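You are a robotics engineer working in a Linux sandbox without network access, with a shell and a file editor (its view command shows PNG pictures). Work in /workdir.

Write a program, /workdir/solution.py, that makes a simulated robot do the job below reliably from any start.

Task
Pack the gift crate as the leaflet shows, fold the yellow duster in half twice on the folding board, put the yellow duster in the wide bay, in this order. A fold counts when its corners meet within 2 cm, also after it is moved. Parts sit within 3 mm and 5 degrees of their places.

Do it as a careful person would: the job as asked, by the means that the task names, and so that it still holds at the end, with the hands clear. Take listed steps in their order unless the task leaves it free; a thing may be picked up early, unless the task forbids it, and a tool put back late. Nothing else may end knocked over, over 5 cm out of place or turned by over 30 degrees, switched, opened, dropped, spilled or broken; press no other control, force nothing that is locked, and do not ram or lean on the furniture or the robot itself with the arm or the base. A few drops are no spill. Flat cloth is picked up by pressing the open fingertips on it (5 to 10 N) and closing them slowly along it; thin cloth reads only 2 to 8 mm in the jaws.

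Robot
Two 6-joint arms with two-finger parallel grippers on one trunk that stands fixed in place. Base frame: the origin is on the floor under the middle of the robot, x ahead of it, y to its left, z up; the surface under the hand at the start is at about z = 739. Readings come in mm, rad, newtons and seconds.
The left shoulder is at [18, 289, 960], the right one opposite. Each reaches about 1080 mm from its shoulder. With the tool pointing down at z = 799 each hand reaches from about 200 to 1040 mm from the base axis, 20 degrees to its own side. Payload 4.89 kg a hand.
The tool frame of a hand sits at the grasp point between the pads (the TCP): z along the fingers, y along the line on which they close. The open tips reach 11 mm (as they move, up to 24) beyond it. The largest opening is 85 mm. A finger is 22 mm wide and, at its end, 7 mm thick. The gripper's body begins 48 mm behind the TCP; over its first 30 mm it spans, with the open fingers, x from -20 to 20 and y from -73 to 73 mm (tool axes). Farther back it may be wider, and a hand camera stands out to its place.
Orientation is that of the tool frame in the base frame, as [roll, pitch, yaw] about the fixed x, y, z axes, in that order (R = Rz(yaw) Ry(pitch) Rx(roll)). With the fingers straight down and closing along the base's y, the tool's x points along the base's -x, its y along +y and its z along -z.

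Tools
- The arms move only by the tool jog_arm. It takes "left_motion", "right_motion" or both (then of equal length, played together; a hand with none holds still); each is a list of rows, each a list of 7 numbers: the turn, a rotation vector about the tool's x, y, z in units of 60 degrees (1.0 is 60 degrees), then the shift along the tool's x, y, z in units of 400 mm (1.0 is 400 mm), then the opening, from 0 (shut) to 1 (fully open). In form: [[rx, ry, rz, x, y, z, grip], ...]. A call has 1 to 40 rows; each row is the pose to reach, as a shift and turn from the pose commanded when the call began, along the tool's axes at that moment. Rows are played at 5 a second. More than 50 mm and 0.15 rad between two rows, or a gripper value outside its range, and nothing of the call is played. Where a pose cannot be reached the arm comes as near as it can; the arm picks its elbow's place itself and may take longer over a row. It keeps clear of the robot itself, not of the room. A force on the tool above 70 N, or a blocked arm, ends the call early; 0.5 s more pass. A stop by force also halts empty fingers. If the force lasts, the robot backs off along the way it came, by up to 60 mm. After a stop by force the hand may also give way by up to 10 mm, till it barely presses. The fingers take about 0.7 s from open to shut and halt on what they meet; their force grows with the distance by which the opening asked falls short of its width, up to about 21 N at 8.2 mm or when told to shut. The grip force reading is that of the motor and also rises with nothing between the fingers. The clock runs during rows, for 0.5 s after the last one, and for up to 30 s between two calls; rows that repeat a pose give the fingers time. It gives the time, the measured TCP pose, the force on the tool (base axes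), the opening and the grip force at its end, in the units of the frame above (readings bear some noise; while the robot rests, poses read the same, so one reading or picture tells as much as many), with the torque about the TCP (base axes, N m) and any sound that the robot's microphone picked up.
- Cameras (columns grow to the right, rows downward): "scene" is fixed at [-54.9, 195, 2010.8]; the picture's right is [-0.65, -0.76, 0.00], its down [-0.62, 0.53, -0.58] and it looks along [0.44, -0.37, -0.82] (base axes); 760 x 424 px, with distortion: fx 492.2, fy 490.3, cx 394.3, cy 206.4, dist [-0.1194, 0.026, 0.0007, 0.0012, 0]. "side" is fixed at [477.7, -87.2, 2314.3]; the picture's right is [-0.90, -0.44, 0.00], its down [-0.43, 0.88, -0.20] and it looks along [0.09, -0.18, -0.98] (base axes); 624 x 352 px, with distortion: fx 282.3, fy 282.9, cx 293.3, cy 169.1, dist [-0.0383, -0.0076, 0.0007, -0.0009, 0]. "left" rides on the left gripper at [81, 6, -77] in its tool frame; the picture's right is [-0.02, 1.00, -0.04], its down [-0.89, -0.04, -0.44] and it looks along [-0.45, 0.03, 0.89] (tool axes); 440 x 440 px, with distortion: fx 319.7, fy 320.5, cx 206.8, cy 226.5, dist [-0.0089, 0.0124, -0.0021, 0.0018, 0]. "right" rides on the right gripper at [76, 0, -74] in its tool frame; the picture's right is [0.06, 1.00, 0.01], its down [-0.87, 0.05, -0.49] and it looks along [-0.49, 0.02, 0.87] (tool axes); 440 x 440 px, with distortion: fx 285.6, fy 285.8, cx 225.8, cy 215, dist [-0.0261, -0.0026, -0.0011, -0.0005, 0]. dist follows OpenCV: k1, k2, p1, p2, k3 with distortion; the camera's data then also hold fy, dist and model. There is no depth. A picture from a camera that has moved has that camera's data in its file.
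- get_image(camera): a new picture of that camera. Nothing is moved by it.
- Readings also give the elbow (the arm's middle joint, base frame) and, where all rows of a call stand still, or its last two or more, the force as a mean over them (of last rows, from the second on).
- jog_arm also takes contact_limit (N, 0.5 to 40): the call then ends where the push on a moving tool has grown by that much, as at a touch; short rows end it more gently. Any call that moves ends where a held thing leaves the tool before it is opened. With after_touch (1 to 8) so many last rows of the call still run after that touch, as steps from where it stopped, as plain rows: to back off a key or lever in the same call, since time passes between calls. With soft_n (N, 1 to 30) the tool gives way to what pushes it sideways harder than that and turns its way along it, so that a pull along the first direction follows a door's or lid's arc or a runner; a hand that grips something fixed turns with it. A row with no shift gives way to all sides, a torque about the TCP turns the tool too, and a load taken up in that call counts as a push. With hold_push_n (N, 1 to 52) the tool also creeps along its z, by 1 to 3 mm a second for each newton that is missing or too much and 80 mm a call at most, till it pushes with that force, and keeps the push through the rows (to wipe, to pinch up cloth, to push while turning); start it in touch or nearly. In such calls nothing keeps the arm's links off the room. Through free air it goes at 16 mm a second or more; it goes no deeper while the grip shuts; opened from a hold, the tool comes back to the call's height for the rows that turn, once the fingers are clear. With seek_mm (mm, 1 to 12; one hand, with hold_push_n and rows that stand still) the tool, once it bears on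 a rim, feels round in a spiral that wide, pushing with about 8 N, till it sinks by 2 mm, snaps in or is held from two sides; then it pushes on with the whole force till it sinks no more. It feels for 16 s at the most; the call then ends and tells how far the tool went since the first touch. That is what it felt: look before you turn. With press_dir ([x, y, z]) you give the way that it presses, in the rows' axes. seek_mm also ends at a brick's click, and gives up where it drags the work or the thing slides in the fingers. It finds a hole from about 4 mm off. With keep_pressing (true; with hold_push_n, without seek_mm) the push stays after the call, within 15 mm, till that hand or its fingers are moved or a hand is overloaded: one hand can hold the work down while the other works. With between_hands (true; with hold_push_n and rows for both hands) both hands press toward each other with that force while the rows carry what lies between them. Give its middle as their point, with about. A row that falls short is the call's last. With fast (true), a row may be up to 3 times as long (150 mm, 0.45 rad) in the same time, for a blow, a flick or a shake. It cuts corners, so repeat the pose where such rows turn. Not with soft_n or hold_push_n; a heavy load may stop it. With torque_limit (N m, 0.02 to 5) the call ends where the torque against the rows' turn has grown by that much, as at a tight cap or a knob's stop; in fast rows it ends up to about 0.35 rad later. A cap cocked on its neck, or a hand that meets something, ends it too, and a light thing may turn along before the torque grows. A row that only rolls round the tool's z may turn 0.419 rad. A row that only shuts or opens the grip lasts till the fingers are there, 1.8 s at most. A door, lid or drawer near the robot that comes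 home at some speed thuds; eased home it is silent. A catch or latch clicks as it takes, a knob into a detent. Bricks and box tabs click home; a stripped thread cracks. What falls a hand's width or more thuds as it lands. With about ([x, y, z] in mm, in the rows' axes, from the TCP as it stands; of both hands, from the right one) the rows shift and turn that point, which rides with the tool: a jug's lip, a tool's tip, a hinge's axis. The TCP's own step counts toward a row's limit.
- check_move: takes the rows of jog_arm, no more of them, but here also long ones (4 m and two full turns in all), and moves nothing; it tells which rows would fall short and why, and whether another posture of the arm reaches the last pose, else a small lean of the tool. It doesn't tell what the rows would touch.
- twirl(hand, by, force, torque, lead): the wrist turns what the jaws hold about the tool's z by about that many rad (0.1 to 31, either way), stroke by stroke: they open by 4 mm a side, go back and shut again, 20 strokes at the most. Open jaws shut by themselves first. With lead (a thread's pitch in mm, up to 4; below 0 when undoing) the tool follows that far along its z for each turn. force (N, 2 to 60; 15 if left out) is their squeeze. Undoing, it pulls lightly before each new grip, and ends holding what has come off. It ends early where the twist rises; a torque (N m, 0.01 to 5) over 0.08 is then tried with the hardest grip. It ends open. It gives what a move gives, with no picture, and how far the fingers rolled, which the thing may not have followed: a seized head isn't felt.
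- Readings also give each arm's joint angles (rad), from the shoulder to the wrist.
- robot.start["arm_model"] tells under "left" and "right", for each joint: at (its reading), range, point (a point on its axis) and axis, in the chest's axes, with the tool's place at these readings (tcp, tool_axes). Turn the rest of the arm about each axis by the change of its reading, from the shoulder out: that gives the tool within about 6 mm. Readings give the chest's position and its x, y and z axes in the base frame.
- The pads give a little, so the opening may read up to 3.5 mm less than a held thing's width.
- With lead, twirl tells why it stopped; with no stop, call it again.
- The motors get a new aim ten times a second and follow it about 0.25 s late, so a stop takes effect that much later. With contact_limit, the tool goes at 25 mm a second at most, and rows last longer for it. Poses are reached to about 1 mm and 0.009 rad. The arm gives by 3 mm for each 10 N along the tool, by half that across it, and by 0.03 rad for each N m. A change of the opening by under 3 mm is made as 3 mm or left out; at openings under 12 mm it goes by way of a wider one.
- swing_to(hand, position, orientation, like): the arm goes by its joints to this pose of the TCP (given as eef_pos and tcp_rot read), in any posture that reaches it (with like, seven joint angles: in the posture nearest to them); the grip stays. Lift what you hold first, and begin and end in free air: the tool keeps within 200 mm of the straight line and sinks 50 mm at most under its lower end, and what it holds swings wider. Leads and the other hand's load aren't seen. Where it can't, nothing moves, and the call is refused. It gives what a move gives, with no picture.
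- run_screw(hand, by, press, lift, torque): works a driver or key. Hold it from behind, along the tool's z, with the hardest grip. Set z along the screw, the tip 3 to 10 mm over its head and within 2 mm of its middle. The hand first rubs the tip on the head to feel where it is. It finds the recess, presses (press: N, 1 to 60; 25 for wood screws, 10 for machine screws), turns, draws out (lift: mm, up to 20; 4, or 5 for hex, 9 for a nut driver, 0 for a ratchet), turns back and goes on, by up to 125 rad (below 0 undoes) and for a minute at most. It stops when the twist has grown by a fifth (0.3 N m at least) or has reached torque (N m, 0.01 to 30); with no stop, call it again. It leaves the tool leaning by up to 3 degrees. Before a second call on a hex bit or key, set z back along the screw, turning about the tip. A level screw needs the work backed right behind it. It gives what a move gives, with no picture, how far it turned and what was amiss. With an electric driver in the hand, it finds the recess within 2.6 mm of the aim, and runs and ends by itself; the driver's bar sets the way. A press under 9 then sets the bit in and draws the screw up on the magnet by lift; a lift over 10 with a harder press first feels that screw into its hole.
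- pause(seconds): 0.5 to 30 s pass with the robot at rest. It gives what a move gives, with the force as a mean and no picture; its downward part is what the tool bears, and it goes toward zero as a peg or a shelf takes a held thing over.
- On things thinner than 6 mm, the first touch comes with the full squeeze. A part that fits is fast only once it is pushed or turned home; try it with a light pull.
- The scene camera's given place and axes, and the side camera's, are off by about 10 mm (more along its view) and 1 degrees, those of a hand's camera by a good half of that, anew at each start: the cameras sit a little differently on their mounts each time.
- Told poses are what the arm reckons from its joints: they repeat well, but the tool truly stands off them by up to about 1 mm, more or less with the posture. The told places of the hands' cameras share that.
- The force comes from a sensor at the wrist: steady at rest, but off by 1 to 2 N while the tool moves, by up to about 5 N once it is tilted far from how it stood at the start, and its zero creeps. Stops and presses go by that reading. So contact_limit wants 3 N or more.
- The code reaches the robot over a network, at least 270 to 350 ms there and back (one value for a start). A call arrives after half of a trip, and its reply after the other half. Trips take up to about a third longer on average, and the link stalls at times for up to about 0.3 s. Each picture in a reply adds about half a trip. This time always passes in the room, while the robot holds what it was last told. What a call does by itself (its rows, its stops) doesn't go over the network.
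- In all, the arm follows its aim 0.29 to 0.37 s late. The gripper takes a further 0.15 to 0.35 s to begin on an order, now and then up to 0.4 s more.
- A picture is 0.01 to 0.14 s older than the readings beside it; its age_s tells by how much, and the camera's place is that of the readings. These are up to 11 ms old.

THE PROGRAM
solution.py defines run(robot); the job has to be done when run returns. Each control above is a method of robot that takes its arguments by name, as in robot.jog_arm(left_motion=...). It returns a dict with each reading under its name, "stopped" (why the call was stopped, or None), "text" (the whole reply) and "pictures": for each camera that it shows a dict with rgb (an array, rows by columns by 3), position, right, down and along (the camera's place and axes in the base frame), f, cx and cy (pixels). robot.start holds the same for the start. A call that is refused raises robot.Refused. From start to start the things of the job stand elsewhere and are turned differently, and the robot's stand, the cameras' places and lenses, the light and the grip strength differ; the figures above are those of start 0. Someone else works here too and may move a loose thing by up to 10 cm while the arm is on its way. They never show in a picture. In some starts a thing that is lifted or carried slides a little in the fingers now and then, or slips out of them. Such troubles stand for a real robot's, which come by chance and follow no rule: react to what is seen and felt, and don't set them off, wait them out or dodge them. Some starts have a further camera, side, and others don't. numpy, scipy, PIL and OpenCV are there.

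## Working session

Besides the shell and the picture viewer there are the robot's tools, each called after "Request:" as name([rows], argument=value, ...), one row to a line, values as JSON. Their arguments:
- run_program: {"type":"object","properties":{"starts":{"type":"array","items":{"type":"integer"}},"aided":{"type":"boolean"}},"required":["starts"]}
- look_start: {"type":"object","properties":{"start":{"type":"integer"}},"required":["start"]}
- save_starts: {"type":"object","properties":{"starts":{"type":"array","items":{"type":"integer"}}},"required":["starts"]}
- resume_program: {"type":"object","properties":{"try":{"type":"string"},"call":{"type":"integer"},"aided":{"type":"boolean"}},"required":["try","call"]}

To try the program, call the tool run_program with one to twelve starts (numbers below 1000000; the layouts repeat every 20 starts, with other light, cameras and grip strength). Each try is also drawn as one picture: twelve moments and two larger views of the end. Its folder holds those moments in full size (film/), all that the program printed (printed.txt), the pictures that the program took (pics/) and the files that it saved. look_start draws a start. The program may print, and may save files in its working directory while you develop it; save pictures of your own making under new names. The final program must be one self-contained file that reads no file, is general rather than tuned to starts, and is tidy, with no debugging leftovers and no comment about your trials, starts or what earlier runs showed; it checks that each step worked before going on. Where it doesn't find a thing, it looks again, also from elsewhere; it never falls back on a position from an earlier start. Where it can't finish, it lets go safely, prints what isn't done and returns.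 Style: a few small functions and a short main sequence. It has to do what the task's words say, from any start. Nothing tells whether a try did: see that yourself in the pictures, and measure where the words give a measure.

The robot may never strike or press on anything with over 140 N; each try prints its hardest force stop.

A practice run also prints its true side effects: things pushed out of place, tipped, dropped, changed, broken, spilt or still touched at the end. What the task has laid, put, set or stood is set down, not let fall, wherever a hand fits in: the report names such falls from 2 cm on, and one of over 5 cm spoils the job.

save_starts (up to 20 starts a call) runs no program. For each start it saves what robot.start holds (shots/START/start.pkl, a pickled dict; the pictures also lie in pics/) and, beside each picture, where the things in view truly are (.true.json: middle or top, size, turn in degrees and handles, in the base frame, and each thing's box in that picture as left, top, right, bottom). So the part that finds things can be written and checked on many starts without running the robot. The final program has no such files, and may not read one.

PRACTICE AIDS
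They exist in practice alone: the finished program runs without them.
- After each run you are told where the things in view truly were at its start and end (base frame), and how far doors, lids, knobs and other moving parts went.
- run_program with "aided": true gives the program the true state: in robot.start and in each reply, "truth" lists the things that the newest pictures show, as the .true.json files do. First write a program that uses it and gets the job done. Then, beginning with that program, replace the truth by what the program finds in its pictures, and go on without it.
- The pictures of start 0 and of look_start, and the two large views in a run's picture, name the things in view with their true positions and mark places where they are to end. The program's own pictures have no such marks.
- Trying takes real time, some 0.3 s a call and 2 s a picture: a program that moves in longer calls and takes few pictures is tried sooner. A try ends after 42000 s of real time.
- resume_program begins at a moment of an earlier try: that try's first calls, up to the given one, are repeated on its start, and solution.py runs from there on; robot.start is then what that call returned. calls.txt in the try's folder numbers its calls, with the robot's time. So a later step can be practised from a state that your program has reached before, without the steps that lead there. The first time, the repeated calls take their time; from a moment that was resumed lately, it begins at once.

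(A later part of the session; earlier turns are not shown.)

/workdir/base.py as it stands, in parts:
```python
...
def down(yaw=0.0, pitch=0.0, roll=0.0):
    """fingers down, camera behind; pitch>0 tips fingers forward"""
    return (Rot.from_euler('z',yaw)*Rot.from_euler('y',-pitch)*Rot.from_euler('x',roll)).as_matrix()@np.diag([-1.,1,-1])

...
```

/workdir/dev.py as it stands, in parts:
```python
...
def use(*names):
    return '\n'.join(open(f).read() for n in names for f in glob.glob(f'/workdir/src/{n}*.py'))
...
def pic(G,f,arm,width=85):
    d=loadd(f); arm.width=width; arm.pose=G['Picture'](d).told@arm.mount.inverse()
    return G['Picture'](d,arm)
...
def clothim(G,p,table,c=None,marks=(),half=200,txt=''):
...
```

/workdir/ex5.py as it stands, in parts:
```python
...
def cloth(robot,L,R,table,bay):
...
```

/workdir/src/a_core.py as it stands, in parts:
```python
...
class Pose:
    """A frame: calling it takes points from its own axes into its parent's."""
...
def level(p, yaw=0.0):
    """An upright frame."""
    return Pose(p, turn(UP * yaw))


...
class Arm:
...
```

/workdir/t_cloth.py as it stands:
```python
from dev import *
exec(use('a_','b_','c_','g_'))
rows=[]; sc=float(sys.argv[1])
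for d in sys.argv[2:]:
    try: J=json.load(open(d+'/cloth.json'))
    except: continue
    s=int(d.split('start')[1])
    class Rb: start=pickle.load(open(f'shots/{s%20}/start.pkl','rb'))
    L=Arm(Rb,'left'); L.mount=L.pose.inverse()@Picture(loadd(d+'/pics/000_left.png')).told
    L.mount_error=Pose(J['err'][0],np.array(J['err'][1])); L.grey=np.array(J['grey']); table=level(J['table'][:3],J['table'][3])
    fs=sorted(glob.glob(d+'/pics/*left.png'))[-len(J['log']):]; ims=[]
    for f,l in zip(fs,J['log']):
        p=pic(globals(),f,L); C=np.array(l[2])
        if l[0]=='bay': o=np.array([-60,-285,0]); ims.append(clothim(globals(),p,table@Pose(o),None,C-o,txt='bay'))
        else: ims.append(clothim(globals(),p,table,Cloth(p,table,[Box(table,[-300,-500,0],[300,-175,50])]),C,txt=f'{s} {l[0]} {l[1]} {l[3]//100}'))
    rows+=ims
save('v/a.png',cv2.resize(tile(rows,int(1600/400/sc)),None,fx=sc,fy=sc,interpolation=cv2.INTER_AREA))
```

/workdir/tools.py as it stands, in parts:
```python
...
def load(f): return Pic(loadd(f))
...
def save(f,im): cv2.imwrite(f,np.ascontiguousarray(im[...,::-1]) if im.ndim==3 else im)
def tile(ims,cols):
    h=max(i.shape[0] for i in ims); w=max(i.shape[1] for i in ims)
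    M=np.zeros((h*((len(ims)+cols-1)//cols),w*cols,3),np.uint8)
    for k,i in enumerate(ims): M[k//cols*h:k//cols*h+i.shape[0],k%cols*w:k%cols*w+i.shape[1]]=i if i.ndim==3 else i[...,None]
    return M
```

Request:
run_program(starts=[3,4,5,6,7,8,10,11], aided=true)

```text
start 3: the program ran to its end; ended at 296 s after 144 calls; force stops 0; side effects: none; picture: runs/007_start3/film.png
truly, at the start (base frame, mm): long pale divider middle [584.0, -97.0, 767.0], turned -84.0 degrees; short dark divider middle [616.0, -94.0, 767.0], turned -84.0 degrees; long pale divider middle [712.0, -84.0, 767.0], turned -84.0 degrees; short dark divider middle [648.0, -90.0, 767.0], turned -84.0 degrees; name board middle [680.0, -87.0, 767.0], turned -84.0 degrees; feed bottle middle [511.0, -72.0, 785.0], turned -146.0 degrees; twine spool middle [452.0, -74.0, 774.0], turned -22.0 degrees; oil bottle middle [380.0, -57.0, 785.0], turned 131.0 degrees; seedling pot middle [538.0, -181.0, 773.0], turned 64.0 degrees; wax jar middle [444.0, -208.0, 773.0], turned 36.0 degrees; seedling pot middle [389.0, -124.0, 773.0], turned 104.0 degrees; yellow duster middle [515.0, 427.0, 766.0], its own corners [[591.0, 508.0, 758.0], [596.0, 433.0, 765.0], [417.0, 363.0, 749.0], [501.0, 491.0, 772.0]], 31% lying open; folding board top [493.0, 406.0, 749.0], turned -84.0 degrees; wide bay top [455.0, 139.0, 749.0], turned -94.0 degrees; leaflet middle [857.0, 157.0, 883.0], turned -76.0 degrees; gift crate middle [510.0, 136.0, 766.0], turned -94.0 degrees
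truly, at the end (base frame, mm): long pale divider middle [584.0, -97.0, 767.0], turned -84.0 degrees; short dark divider middle [616.0, -94.0, 767.0], turned -84.0 degrees; long pale divider middle [712.0, -84.0, 767.0], turned -84.0 degrees; short dark divider middle [648.0, -90.0, 767.0], turned -84.0 degrees; name board middle [680.0, -87.0, 767.0], turned -84.0 degrees; feed bottle middle [511.0, -72.0, 785.0], turned -146.0 degrees; twine spool middle [452.0, -74.0, 774.0], turned -22.0 degrees; oil bottle middle [380.0, -57.0, 785.0], turned 131.0 degrees; seedling pot middle [538.0, -181.0, 773.0], turned 64.0 degrees; wax jar middle [444.0, -208.0, 773.0], turned 36.0 degrees; seedling pot middle [389.0, -124.0, 773.0], turned 104.0 degrees; yellow duster middle [454.0, 155.0, 760.0], its own corners [[506.0, 146.0, 751.0], [547.0, 147.0, 750.0], [361.0, 192.0, 752.0], [451.0, 128.0, 759.0]], 30% lying open; folding board top [493.0, 406.0, 749.0], turned -84.0 degrees; wide bay top [455.0, 143.0, 749.0], turned -94.0 degrees; gift crate middle [509.0, 139.0, 766.0], turned -94.0 degrees; leaflet middle [857.0, 157.0, 883.0], turned -76.0 degrees
stopped in row 3 (left hand): the held thing left the tool; the commanded pose is now the measured one

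start 4: the program ran to its end; ended at 319 s after 149 calls; force stops 0; side effects: none; picture: runs/007_start4/film.png
truly, at the start (base frame, mm): long pale divider middle [699.0, -271.0, 759.0], turned -95.0 degrees; short dark divider middle [629.0, -265.0, 759.0], turned -95.0 degrees; long pale divider middle [734.0, -274.0, 759.0], turned -95.0 degrees; short dark divider middle [664.0, -268.0, 759.0], turned -95.0 degrees; name board middle [594.0, -262.0, 759.0], turned -95.0 degrees; feed bottle middle [400.0, -287.0, 779.0], turned -174.0 degrees; twine spool middle [466.0, -256.0, 767.0], turned 39.0 degrees; oil bottle middle [462.0, -157.0, 779.0], turned -11.0 degrees; seedling pot middle [537.0, -362.0, 766.0], turned 163.0 degrees; wax jar middle [406.0, -360.0, 766.0], turned 40.0 degrees; seedling pot middle [540.0, -190.0, 766.0], turned 90.0 degrees; yellow duster middle [600.0, 210.0, 755.0], its own corners [[700.0, 288.0, 756.0], [686.0, 237.0, 746.0], [499.0, 153.0, 740.0], [564.0, 277.0, 757.0]], 31% lying open; folding board top [603.0, 249.0, 739.0], turned -95.0 degrees; wide bay top [507.0, -22.0, 740.0], turned -108.0 degrees; wooden pot middle [779.0, -583.0, 1205.0], turned -93.0 degrees; gift crate middle [563.0, -40.0, 758.0], turned -108.0 degrees
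truly, at the end (base frame, mm): long pale divider middle [699.0, -271.0, 759.0], turned -95.0 degrees; short dark divider middle [629.0, -265.0, 759.0], turned -95.0 degrees; long pale divider middle [734.0, -274.0, 759.0], turned -95.0 degrees; short dark divider middle [664.0, -268.0, 759.0], turned -95.0 degrees; name board middle [594.0, -262.0, 759.0], turned -95.0 degrees; feed bottle middle [400.0, -287.0, 779.0], turned -174.0 degrees; twine spool middle [466.0, -256.0, 767.0], turned 39.0 degrees; oil bottle middle [462.0, -157.0, 779.0], turned -11.0 degrees; seedling pot middle [537.0, -362.0, 766.0], turned 163.0 degrees; wax jar middle [406.0, -360.0, 766.0], turned 40.0 degrees; seedling pot middle [540.0, -190.0, 766.0], turned 90.0 degrees; yellow duster middle [512.0, -41.0, 747.0], its own corners [[510.0, 47.0, 751.0], [481.0, -11.0, 741.0], [551.0, 33.0, 741.0], [558.0, -58.0, 747.0]], 27% lying open; folding board top [603.0, 249.0, 739.0], turned -95.0 degrees; wide bay top [506.0, -23.0, 740.0], turned -108.0 degrees; gift crate middle [563.0, -41.0, 758.0], turned -108.0 degrees; leaflet middle [917.0, -72.0, 875.0], turned -85.0 degrees
rack None [-2.  -0.7  0.8] elbow err [4.2 5.8 3.1] -0.18 -0.182 796

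start 5: the program ran to its end; ended at 315 s after 149 calls; force stops 0; side effects: none; picture: runs/007_start5/film.png
truly, at the start (base frame, mm): long pale divider middle [789.0, -18.0, 760.0], turned -80.0 degrees; short dark divider middle [718.0, -25.0, 760.0], turned -80.0 degrees; long pale divider middle [824.0, -5.0, 760.0], turned -80.0 degrees; short dark divider middle [753.0, -18.0, 760.0], turned -80.0 degrees; name board middle [680.0, -22.0, 760.0], turned -80.0 degrees; feed bottle middle [535.0, -170.0, 780.0], turned -139.0 degrees; twine spool middle [580.0, 24.0, 767.0], turned 9.0 degrees; oil bottle middle [595.0, -165.0, 780.0], turned -175.0 degrees; seedling pot middle [743.0, -146.0, 767.0], turned 96.0 degrees; wax jar middle [497.0, -95.0, 766.0], turned 161.0 degrees; seedling pot middle [489.0, 10.0, 767.0], turned 162.0 degrees; yellow duster middle [531.0, 472.0, 757.0], its own corners [[613.0, 556.0, 755.0], [616.0, 508.0, 742.0], [429.0, 402.0, 740.0], [529.0, 533.0, 749.0]], 31% lying open; folding board top [560.0, 465.0, 739.0], turned -80.0 degrees; wide bay top [527.0, 184.0, 740.0], turned -80.0 degrees; gift crate middle [588.0, 195.0, 759.0], turned -80.0 degrees; wooden pot middle [946.0, -293.0, 1205.0], turned -77.0 degrees
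truly, at the end (base frame, mm): long pale divider middle [789.0, -18.0, 760.0], turned -80.0 degrees; short dark divider middle [718.0, -25.0, 760.0], turned -80.0 degrees; long pale divider middle [824.0, -5.0, 760.0], turned -80.0 degrees; short dark divider middle [753.0, -18.0, 760.0], turned -80.0 degrees; name board middle [680.0, -22.0, 760.0], turned -80.0 degrees; feed bottle middle [535.0, -170.0, 780.0], turned -139.0 degrees; twine spool middle [580.0, 24.0, 767.0], turned 9.0 degrees; oil bottle middle [595.0, -165.0, 780.0], turned -175.0 degrees; seedling pot middle [743.0, -146.0, 767.0], turned 96.0 degrees; wax jar middle [497.0, -95.0, 766.0], turned 161.0 degrees; seedling pot middle [489.0, 10.0, 767.0], turned 162.0 degrees; yellow duster middle [541.0, 167.0, 754.0], its own corners [[534.0, 238.0, 741.0], [514.0, 127.0, 766.0], [471.0, 194.0, 765.0], [489.0, 163.0, 742.0]], 22% lying open; folding board top [560.0, 465.0, 739.0], turned -80.0 degrees; wide bay top [528.0, 183.0, 740.0], turned -80.0 degrees; gift crate middle [588.0, 195.0, 759.0], turned -80.0 degrees; leaflet middle [978.0, 196.0, 872.0], turned -81.0 degrees

start 6: the program ran to its end; ended at 331 s after 145 calls; force stops 0; side effects: none; picture: runs/007_start6/film.png
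truly, at the start (base frame, mm): long pale divider middle [706.0, -343.0, 772.0], turned -98.0 degrees; short dark divider middle [632.0, -332.0, 772.0], turned -98.0 degrees; long pale divider middle [743.0, -348.0, 772.0], turned -98.0 degrees; short dark divider middle [669.0, -337.0, 772.0], turned -98.0 degrees; name board middle [595.0, -326.0, 772.0], turned -98.0 degrees; feed bottle middle [498.0, -251.0, 794.0], turned -137.0 degrees; twine spool middle [408.0, -335.0, 780.0], turned 154.0 degrees; oil bottle middle [444.0, -272.0, 794.0], turned 169.0 degrees; seedling pot middle [496.0, -358.0, 780.0], turned -133.0 degrees; wax jar middle [400.0, -399.0, 779.0], turned 157.0 degrees; seedling pot middle [648.0, -462.0, 780.0], turned 82.0 degrees; yellow duster middle [616.0, 173.0, 767.0], its own corners [[714.0, 225.0, 756.0], [708.0, 145.0, 758.0], [495.0, 153.0, 751.0], [634.0, 237.0, 770.0]], 31% lying open; folding board top [641.0, 182.0, 751.0], turned -98.0 degrees; wide bay top [528.0, -111.0, 752.0], turned -99.0 degrees; wooden pot middle [763.0, -659.0, 1218.0], turned -96.0 degrees; gift crate middle [590.0, -121.0, 771.0], turned -99.0 degrees
truly, at the end (base frame, mm): long pale divider middle [706.0, -343.0, 772.0], turned -98.0 degrees; short dark divider middle [632.0, -332.0, 772.0], turned -98.0 degrees; long pale divider middle [743.0, -348.0, 772.0], turned -98.0 degrees; short dark divider middle [669.0, -337.0, 772.0], turned -98.0 degrees; name board middle [595.0, -326.0, 772.0], turned -98.0 degrees; feed bottle middle [498.0, -251.0, 794.0], turned -137.0 degrees; twine spool middle [408.0, -335.0, 780.0], turned 154.0 degrees; oil bottle middle [444.0, -272.0, 794.0], turned 169.0 degrees; seedling pot middle [496.0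, -358.0, 780.0], turned -133.0 degrees; wax jar middle [400.0, -399.0, 779.0], turned 157.0 degrees; seedling pot middle [648.0, -462.0, 780.0], turned 82.0 degrees; yellow duster middle [531.0, -124.0, 761.0], its own corners [[474.0, -91.0, 761.0], [497.0, -70.0, 753.0], [444.0, -143.0, 783.0], [521.0, -51.0, 755.0]], 27% lying open; folding board top [641.0, 182.0, 751.0], turned -98.0 degrees; wide bay top [528.0, -111.0, 752.0], turned -99.0 degrees; gift crate middle [590.0, -121.0, 771.0], turned -99.0 degrees; leaflet middle [938.0, -231.0, 871.0], turned -105.0 degrees

start 7: the program ran to its end; ended at 310 s after 143 calls; force stops 0; side effects: none; picture: runs/007_start7/film.png
truly, at the start (base frame, mm): long pale divider middle [770.0, -377.0, 766.0], turned 78.0 degrees; short dark divider middle [665.0, -366.0, 766.0], turned -102.0 degrees; long pale divider middle [699.0, -373.0, 766.0], turned 78.0 degrees; short dark divider middle [733.0, -380.0, 766.0], turned -102.0 degrees; name board middle [630.0, -359.0, 766.0], turned -102.0 degrees; feed bottle middle [655.0, -491.0, 786.0], turned 158.0 degrees; twine spool middle [542.0, -248.0, 774.0], turned -96.0 degrees; oil bottle middle [476.0, -232.0, 786.0], turned -6.0 degrees; seedling pot middle [534.0, -441.0, 774.0], turned -53.0 degrees; wax jar middle [463.0, -428.0, 773.0], turned -40.0 degrees; seedling pot middle [523.0, -338.0, 774.0], turned 73.0 degrees; yellow duster middle [725.0, 117.0, 763.0], its own corners [[823.0, 183.0, 763.0], [829.0, 118.0, 747.0], [613.0, 49.0, 747.0], [670.0, 205.0, 747.0]], 37% lying open; folding board top [702.0, 147.0, 746.0], turned -102.0 degrees; wide bay top [575.0, -99.0, 747.0], turned -103.0 degrees; gift crate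 middle [633.0, -112.0, 765.0], turned -103.0 degrees; wooden pot middle [774.0, -700.0, 1211.0], turned -100.0 degrees
truly, at the end (base frame, mm): long pale divider middle [770.0, -377.0, 766.0], turned 78.0 degrees; short dark divider middle [665.0, -366.0, 766.0], turned -102.0 degrees; long pale divider middle [699.0, -373.0, 766.0], turned 78.0 degrees; short dark divider middle [733.0, -380.0, 766.0], turned -102.0 degrees; name board middle [630.0, -359.0, 766.0], turned -102.0 degrees; feed bottle middle [655.0, -491.0, 786.0], turned 158.0 degrees; twine spool middle [542.0, -248.0, 774.0], turned -96.0 degrees; oil bottle middle [476.0, -232.0, 786.0], turned -6.0 degrees; seedling pot middle [534.0, -441.0, 774.0], turned -53.0 degrees; wax jar middle [463.0, -428.0, 773.0], turned -40.0 degrees; seedling pot middle [523.0, -338.0, 774.0], turned 73.0 degrees; yellow duster middle [568.0, -111.0, 761.0], its own corners [[603.0, -66.0, 756.0], [674.0, -123.0, 766.0], [462.0, -44.0, 743.0], [510.0, -106.0, 767.0]], 41% lying open; folding board top [702.0, 147.0, 746.0], turned -102.0 degrees; wide bay top [575.0, -99.0, 747.0], turned -103.0 degrees; gift crate middle [633.0, -112.0, 765.0], turned -103.0 degrees; leaflet middle [968.0, -198.0, 870.0], turned -112.0 degrees
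board None [-7.7 -1.5 -3.8] elbow err [1.6 7.2 1.4] -0.02 -0.021 725
cal None [-6.3 -1.8 -4.1] elbow err [4.2 5.7 0.8] -1.86 -1.861 769
cal None [-6.  -1.6 -3.3] elbow err [3.4 6.3 0.7] -1.42 -1.421 691
cal None [-7.3 -1.  -4. ] elbow err [4.  6.1 1.3] -0.59 -0.588 737
cal None [-6.4 -1.2 -4.6] elbow err [4.7 5.6 0.8] 0.19 0.194 564
cal None [-6.2 -2.3 -4.8] elbow err [4.9 5.3 0.3] 0.95 0.948 693
cal None [-6.8 -1.6 -4.1] elbow err [3.9 5.8 1.3] 1.51 1.506 745
crate None [-7.2 -1.5 -4.7] elbow err [3.8 5.9 1.7] 0.38 0.38 734
leaf None [-7.7 -1.9 -1. ] elbow err [4.7 5.4 2.1] 0.05 0.052 784
rack None [-5.6 -1.3 -4.2] elbow err [5.6 4.8 1.8] 0.61 0.613 790
rack None [-6.3 -2.  -3.7] elbow err [5.4 5.3 1. ] -0.27 -0.265 750

start 8: the program crashed; ended at 258 s after 118 calls; force stops 0; side effects: none; picture: runs/007_start8/film.png
truly, at the start (base frame, mm): long pale divider middle [783.0, 16.0, 769.0], turned -76.0 degrees; short dark divider middle [711.0, -3.0, 769.0], turned -76.0 degrees; long pale divider middle [820.0, 25.0, 769.0], turned -76.0 degrees; short dark divider middle [747.0, 6.0, 769.0], turned -76.0 degrees; name board middle [674.0, -12.0, 769.0], turned -76.0 degrees; feed bottle middle [479.0, 30.0, 790.0], turned -63.0 degrees; twine spool middle [576.0, -156.0, 777.0], turned -134.0 degrees; oil bottle middle [480.0, -63.0, 790.0], turned 17.0 degrees; seedling pot middle [633.0, -113.0, 777.0], turned -63.0 degrees; wax jar middle [512.0, -151.0, 776.0], turned -174.0 degrees; seedling pot middle [601.0, -30.0, 777.0], turned -157.0 degrees; yellow duster middle [514.0, 462.0, 762.0], its own corners [[547.0, 541.0, 748.0], [606.0, 484.0, 751.0], [427.0, 394.0, 748.0], [480.0, 523.0, 751.0]], 34% lying open; folding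 board top [520.0, 475.0, 747.0], turned -76.0 degrees; wide bay top [526.0, 195.0, 748.0], turned -82.0 degrees; gift crate middle [589.0, 204.0, 768.0], turned -82.0 degrees
truly, at the end (base frame, mm): long pale divider middle [783.0, 16.0, 769.0], turned -76.0 degrees; short dark divider middle [711.0, -3.0, 769.0], turned -76.0 degrees; long pale divider middle [820.0, 25.0, 769.0], turned -76.0 degrees; short dark divider middle [747.0, 6.0, 769.0], turned -76.0 degrees; name board middle [674.0, -12.0, 769.0], turned -76.0 degrees; feed bottle middle [479.0, 30.0, 790.0], turned -63.0 degrees; twine spool middle [576.0, -156.0, 777.0], turned -134.0 degrees; oil bottle middle [480.0, -63.0, 790.0], turned 17.0 degrees; seedling pot middle [633.0, -113.0, 777.0], turned -63.0 degrees; wax jar middle [512.0, -151.0, 776.0], turned -174.0 degrees; seedling pot middle [601.0, -30.0, 777.0], turned -157.0 degrees; yellow duster middle [497.0, 443.0, 757.0], its own corners [[559.0, 567.0, 751.0], [623.0, 456.0, 752.0], [422.0, 359.0, 748.0], [346.0, 488.0, 747.0]], 61% lying open; folding board top [520.0, 475.0, 747.0], turned -76.0 degrees; wide bay top [526.0, 195.0, 748.0], turned -82.0 degrees; gift crate middle [589.0, 204.0, 768.0], turned -82.0 degrees; blue work shorts middle [422.0, 985.0, 769.0], its own corners (two of the hem, then the upper outer ends) [[484.0, 956.0, 743.0], [439.0, 1055.0, 743.0], [438.0, 1050.0, 782.0], [491.0, 1014.0, 744.0]], the middle of its top edge [400.0, 1070.0, 773.0], 25% lying open
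Traceback (most recent call last):
  File "solution.py", line 539, in run
    cloth(robot,L,R,table,[t for t in truth.values() if 'bay' in t['name']][0])
    ~~~~~^^^^^^^^^^^^^^^^^^^^^^^^^^^^^^^^^^^^^^^^^^^^^^^^^^^^^^^^^^^^^^^^^^^^^^
  File "solution.py", line 572, in cloth
    L.play([L.aim]*3+[at(g+3*out,15,y1),at(g+6*out,40,y1),at(g+6*out,80,y1)],45)
    ~~~~~~^^^^^^^^^^^^^^^^^^^^^^^^^^^^^^^^^^^^^^^^^^^^^^^^^^^^^^^^^^^^^^^^^^^^^^
  File "solution.py", line 268, in play
    self.read(self.robot.jog_arm(**{self.name + "_motion": rows}, **options))
              ~~~~~~~~~~~~~~~~~~^^^^^^^^^^^^^^^^^^^^^^^^^^^^^^^^^^^^^^^^^^^^
Refused: row 4 steps farther than a row can; nothing moved

start 10: the program crashed; ended at 2 s after 2 calls; force stops 0; side effects: none; picture: runs/007_start10/film.png
truly, at the start (base frame, mm): long pale divider middle [532.0, -216.0, 764.0], turned 81.0 degrees; short dark divider middle [568.0, -222.0, 764.0], turned -99.0 degrees; long pale divider middle [677.0, -239.0, 764.0], turned -99.0 degrees; short dark divider middle [604.0, -227.0, 764.0], turned -99.0 degrees; name board middle [643.0, -220.0, 764.0], turned 79.0 degrees; feed bottle middle [402.0, -130.0, 785.0], turned -2.0 degrees; twine spool middle [503.0, -115.0, 772.0], turned 140.0 degrees; oil bottle middle [508.0, -338.0, 785.0], turned -96.0 degrees; seedling pot middle [574.0, -341.0, 771.0], turned 100.0 degrees; wax jar middle [459.0, -165.0, 771.0], turned 77.0 degrees; seedling pot middle [367.0, -243.0, 771.0], turned 83.0 degrees; yellow duster middle [582.0, 302.0, 760.0], its own corners [[636.0, 367.0, 743.0], [676.0, 305.0, 747.0], [487.0, 250.0, 743.0], [546.0, 374.0, 743.0]], 30% lying open; wide bay top [458.0, 22.0, 743.0], turned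 -97.0 degrees; wooden pot middle [695.0, -550.0, 1207.0], turned -97.0 degrees; gift crate middle [520.0, 14.0, 763.0], turned -97.0 degrees; leaflet middle [822.0, -36.0, 862.0], turned -98.0 degrees
truly, at the end (base frame, mm): long pale divider middle [532.0, -216.0, 764.0], turned 81.0 degrees; short dark divider middle [568.0, -222.0, 764.0], turned -99.0 degrees; long pale divider middle [677.0, -239.0, 764.0], turned -99.0 degrees; short dark divider middle [604.0, -227.0, 764.0], turned -99.0 degrees; name board middle [643.0, -220.0, 764.0], turned 79.0 degrees; feed bottle middle [402.0, -130.0, 785.0], turned -2.0 degrees; twine spool middle [503.0, -115.0, 772.0], turned 140.0 degrees; oil bottle middle [508.0, -338.0, 785.0], turned -96.0 degrees; seedling pot middle [574.0, -341.0, 771.0], turned 100.0 degrees; wax jar middle [459.0, -165.0, 771.0], turned 77.0 degrees; seedling pot middle [367.0, -243.0, 771.0], turned 83.0 degrees; yellow duster middle [582.0, 302.0, 760.0], its own corners [[636.0, 367.0, 743.0], [676.0, 305.0, 747.0], [487.0, 250.0, 743.0], [546.0, 374.0, 743.0]], 30% lying open; wide bay top [458.0, 22.0, 743.0], turned -97.0 degrees; wooden pot middle [695.0, -550.0, 1207.0], turned -97.0 degrees; wooden pot middle [673.0, -684.0, 1205.0], turned -14.0 degrees; wooden pot middle [678.0, -535.0, 692.0], turned -121.0 degrees
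Traceback (most recent call last):
  File "solution.py", line 504, in run
    b=[t for t in truth.values() if 'folding' in t['name']][0]
      ~~~~~~~~~~~~~~~~~~~~~~~~~~~~~~~~~~~~~~~~~~~~~~~~~~~~~^^^
IndexError: list index out of range

start 11: the program ran to its end; ended at 312 s after 144 calls; force stops 0; side effects: none; picture: runs/007_start11/film.png
truly, at the start (base frame, mm): long pale divider middle [623.0, -393.0, 758.0], turned -103.0 degrees; short dark divider middle [551.0, -377.0, 758.0], turned -103.0 degrees; long pale divider middle [656.0, -410.0, 758.0], turned -104.0 degrees; short dark divider middle [587.0, -385.0, 758.0], turned -103.0 degrees; name board middle [517.0, -362.0, 758.0], turned -105.0 degrees; feed bottle middle [698.0, -518.0, 779.0], turned 9.0 degrees; twine spool middle [360.0, -349.0, 766.0], turned 166.0 degrees; oil bottle middle [394.0, -251.0, 779.0], turned 143.0 degrees; seedling pot middle [433.0, -351.0, 765.0], turned 108.0 degrees; wax jar middle [401.0, -440.0, 765.0], turned -82.0 degrees; seedling pot middle [332.0, -428.0, 765.0], turned -168.0 degrees; yellow duster middle [580.0, 133.0, 753.0], its own corners [[695.0, 159.0, 745.0], [670.0, 87.0, 749.0], [461.0, 105.0, 737.0], [586.0, 211.0, 742.0]], 35% lying open; folding board top [599.0, 135.0, 737.0], turned -103.0 degrees; wide bay top [480.0, -111.0, 738.0], turned -106.0 degrees; gift crate middle [540.0, -128.0, 757.0], turned -106.0 degrees
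truly, at the end (base frame, mm): long pale divider middle [623.0, -393.0, 758.0], turned -103.0 degrees; short dark divider middle [551.0, -377.0, 758.0], turned -103.0 degrees; long pale divider middle [656.0, -410.0, 758.0], turned -104.0 degrees; short dark divider middle [587.0, -385.0, 758.0], turned -103.0 degrees; name board middle [517.0, -362.0, 758.0], turned -105.0 degrees; feed bottle middle [698.0, -518.0, 779.0], turned 9.0 degrees; twine spool middle [360.0, -349.0, 766.0], turned 166.0 degrees; oil bottle middle [394.0, -251.0, 779.0], turned 143.0 degrees; seedling pot middle [433.0, -351.0, 765.0], turned 108.0 degrees; wax jar middle [401.0, -440.0, 765.0], turned -82.0 degrees; seedling pot middle [332.0, -428.0, 765.0], turned -168.0 degrees; yellow duster middle [480.0, -132.0, 747.0], its own corners [[496.0, -102.0, 746.0], [596.0, -164.0, 760.0], [375.0, -63.0, 732.0], [480.0, -115.0, 741.0]], 42% lying open; folding board top [599.0, 135.0, 737.0], turned -103.0 degrees; wide bay top [480.0, -111.0, 738.0], turned -106.0 degrees; gift crate middle [540.0, -128.0, 757.0], turned -106.0 degrees; leaflet middle [865.0, -236.0, 862.0], turned -107.0 degrees
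stopped in row 3 (left hand): the held thing left the tool; the commanded pose is now the measured one
```

```bash
cd /workdir; ls -la --time-style=full-iso runs/006*/printed.txt | cut -c40-; python3 t_cloth.py 0.33 runs/006*
```

```text
ls: cannot access 'runs/006*/printed.txt': No such file or directory
Traceback (most recent call last):
  File "/workdir/t_cloth.py", line 17, in <module>
    save('v/a.png',cv2.resize(tile(rows,int(1600/400/sc)),None,fx=sc,fy=sc,interpolation=cv2.INTER_AREA))
                              ~~~~^^^^^^^^^^^^^^^^^^^^^^^
  File "/workdir/tools.py", line 33, in tile
    h=max(i.shape[0] for i in ims); w=max(i.shape[1] for i in ims)
ValueError: max() iterable argument is empty
```

View /workdir/v/a.png

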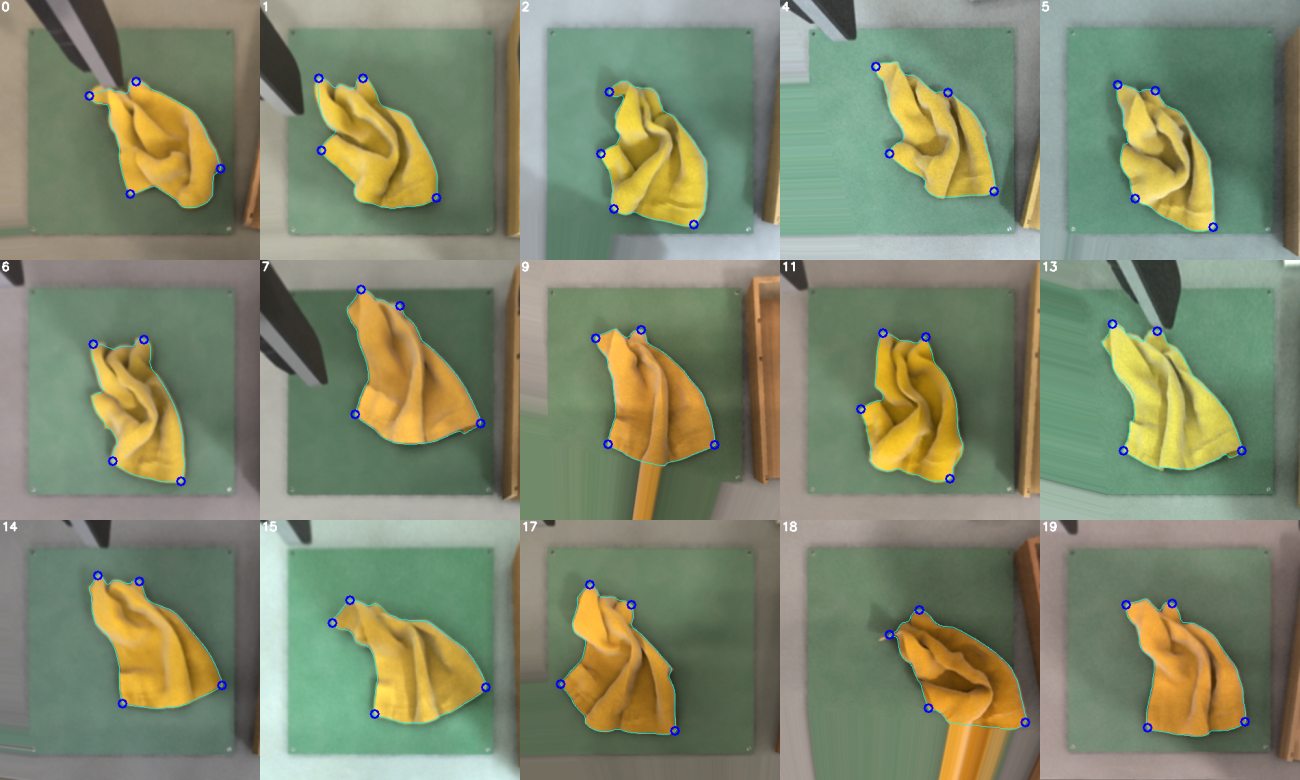

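```bash
cd /workdir; python3 t_cloth.py 0.33 runs/007*; for s in 3 6; do python3 -c "
import json;print(json.load(open('runs/007_start$s/cloth.json'))['notes'].replace('None, ',''))"; done
```

```text
[(35, 1.4), 1.4, (20, 1.7), 1.7, (5, 2.4), 2.4, (1, 2.0), 2.0, (1, 0.7), 0.7, (6, 0.0), 0.0, (4, 1.4), 1.4, (5, 0.0), 0.0, ('left', 0, 0), (8, 0.0), [0.0], ('left', 0, 0), (6, 0.0), [0.0], (1, 2.0), 2.0]
[(6, 1.6), 1.6, (6, 1.3), 0.7, (6, 2.0), 2.0, (7, 2.0), 2.0, (6, 2.0), 2.0, (6, 2.0), 2.0, (6, 2.0), 2.0, (7, 4.3), 2.0, ('left', 0, 0), (5, 0.0), ('right', 0, 0), (6, 1.6), [0.0, 1.6], ('left', 0, 0), (5, 5.9), [2.0], (6, 6.8), 2.0]
```

View /workdir/v/a.png

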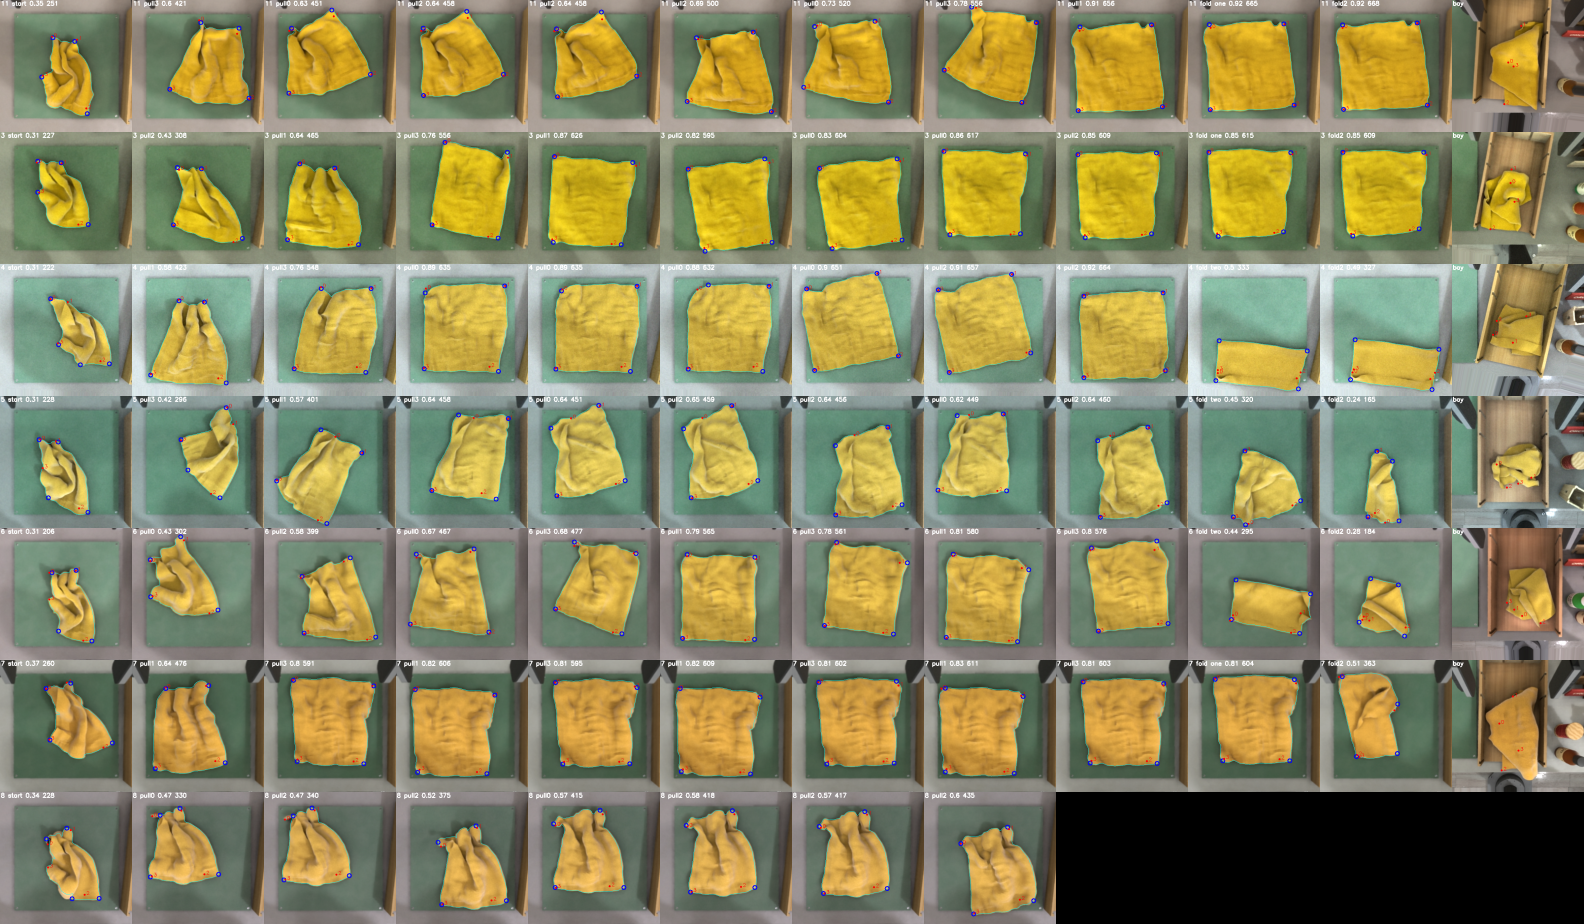

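```bash
cd /workdir
python3 - <<'E'
from dev import *
exec(use('a_','b_','c_','g_'))
ims=[]
for s,k in ((4,-3),(6,-3),(6,-2),(4,-4)):
    d=f'runs/007_start{s}'; J=json.load(open(d+'/cloth.json'))
    class Rb: start=pickle.load(open(f'shots/{s%20}/start.pkl','rb'))
    L=Arm(Rb,'left'); L.mount_error=Pose(J['err'][0],np.array(J['err'][1])); table=level(J['table'][:3],J['table'][3])
    f=sorted(glob.glob(d+'/pics/*left.png'))[k]; print(J['log'][k])
    ims.append(clothim(globals(),pic(globals(),f,L),table,None,J['log'][k][2],180))
save('v/a.png',tile(ims,4))
E
```

```text
['fold two', 0.5, [[-130.0, 110.0, 25.0], [-146.0, -129.0, 10.0], [-128.0, -141.0, 9.0], [-121.0, 110.0, 7.0]], 33386, 274.1]
['fold two', 0.44, [[-64.0, 64.0, 21.0], [-58.0, -141.0, 23.0], [-117.0, -112.0, 6.0], [-80.0, 73.0, 6.0]], 29565, 271.3]
['fold2', 0.28, [[-68.0, 68.0, 15.0], [-80.0, 51.0, 16.0], [-101.0, -59.0, 22.0], [-78.0, 72.0, 9.0]], 18494, 297.2]
['pull2', 0.92, [[105.0, 116.0, 7.0], [114.0, -124.0, 7.0], [-124.0, -128.0, 9.0], [-142.0, 116.0, 7.0]], 66498, 241.8]
```

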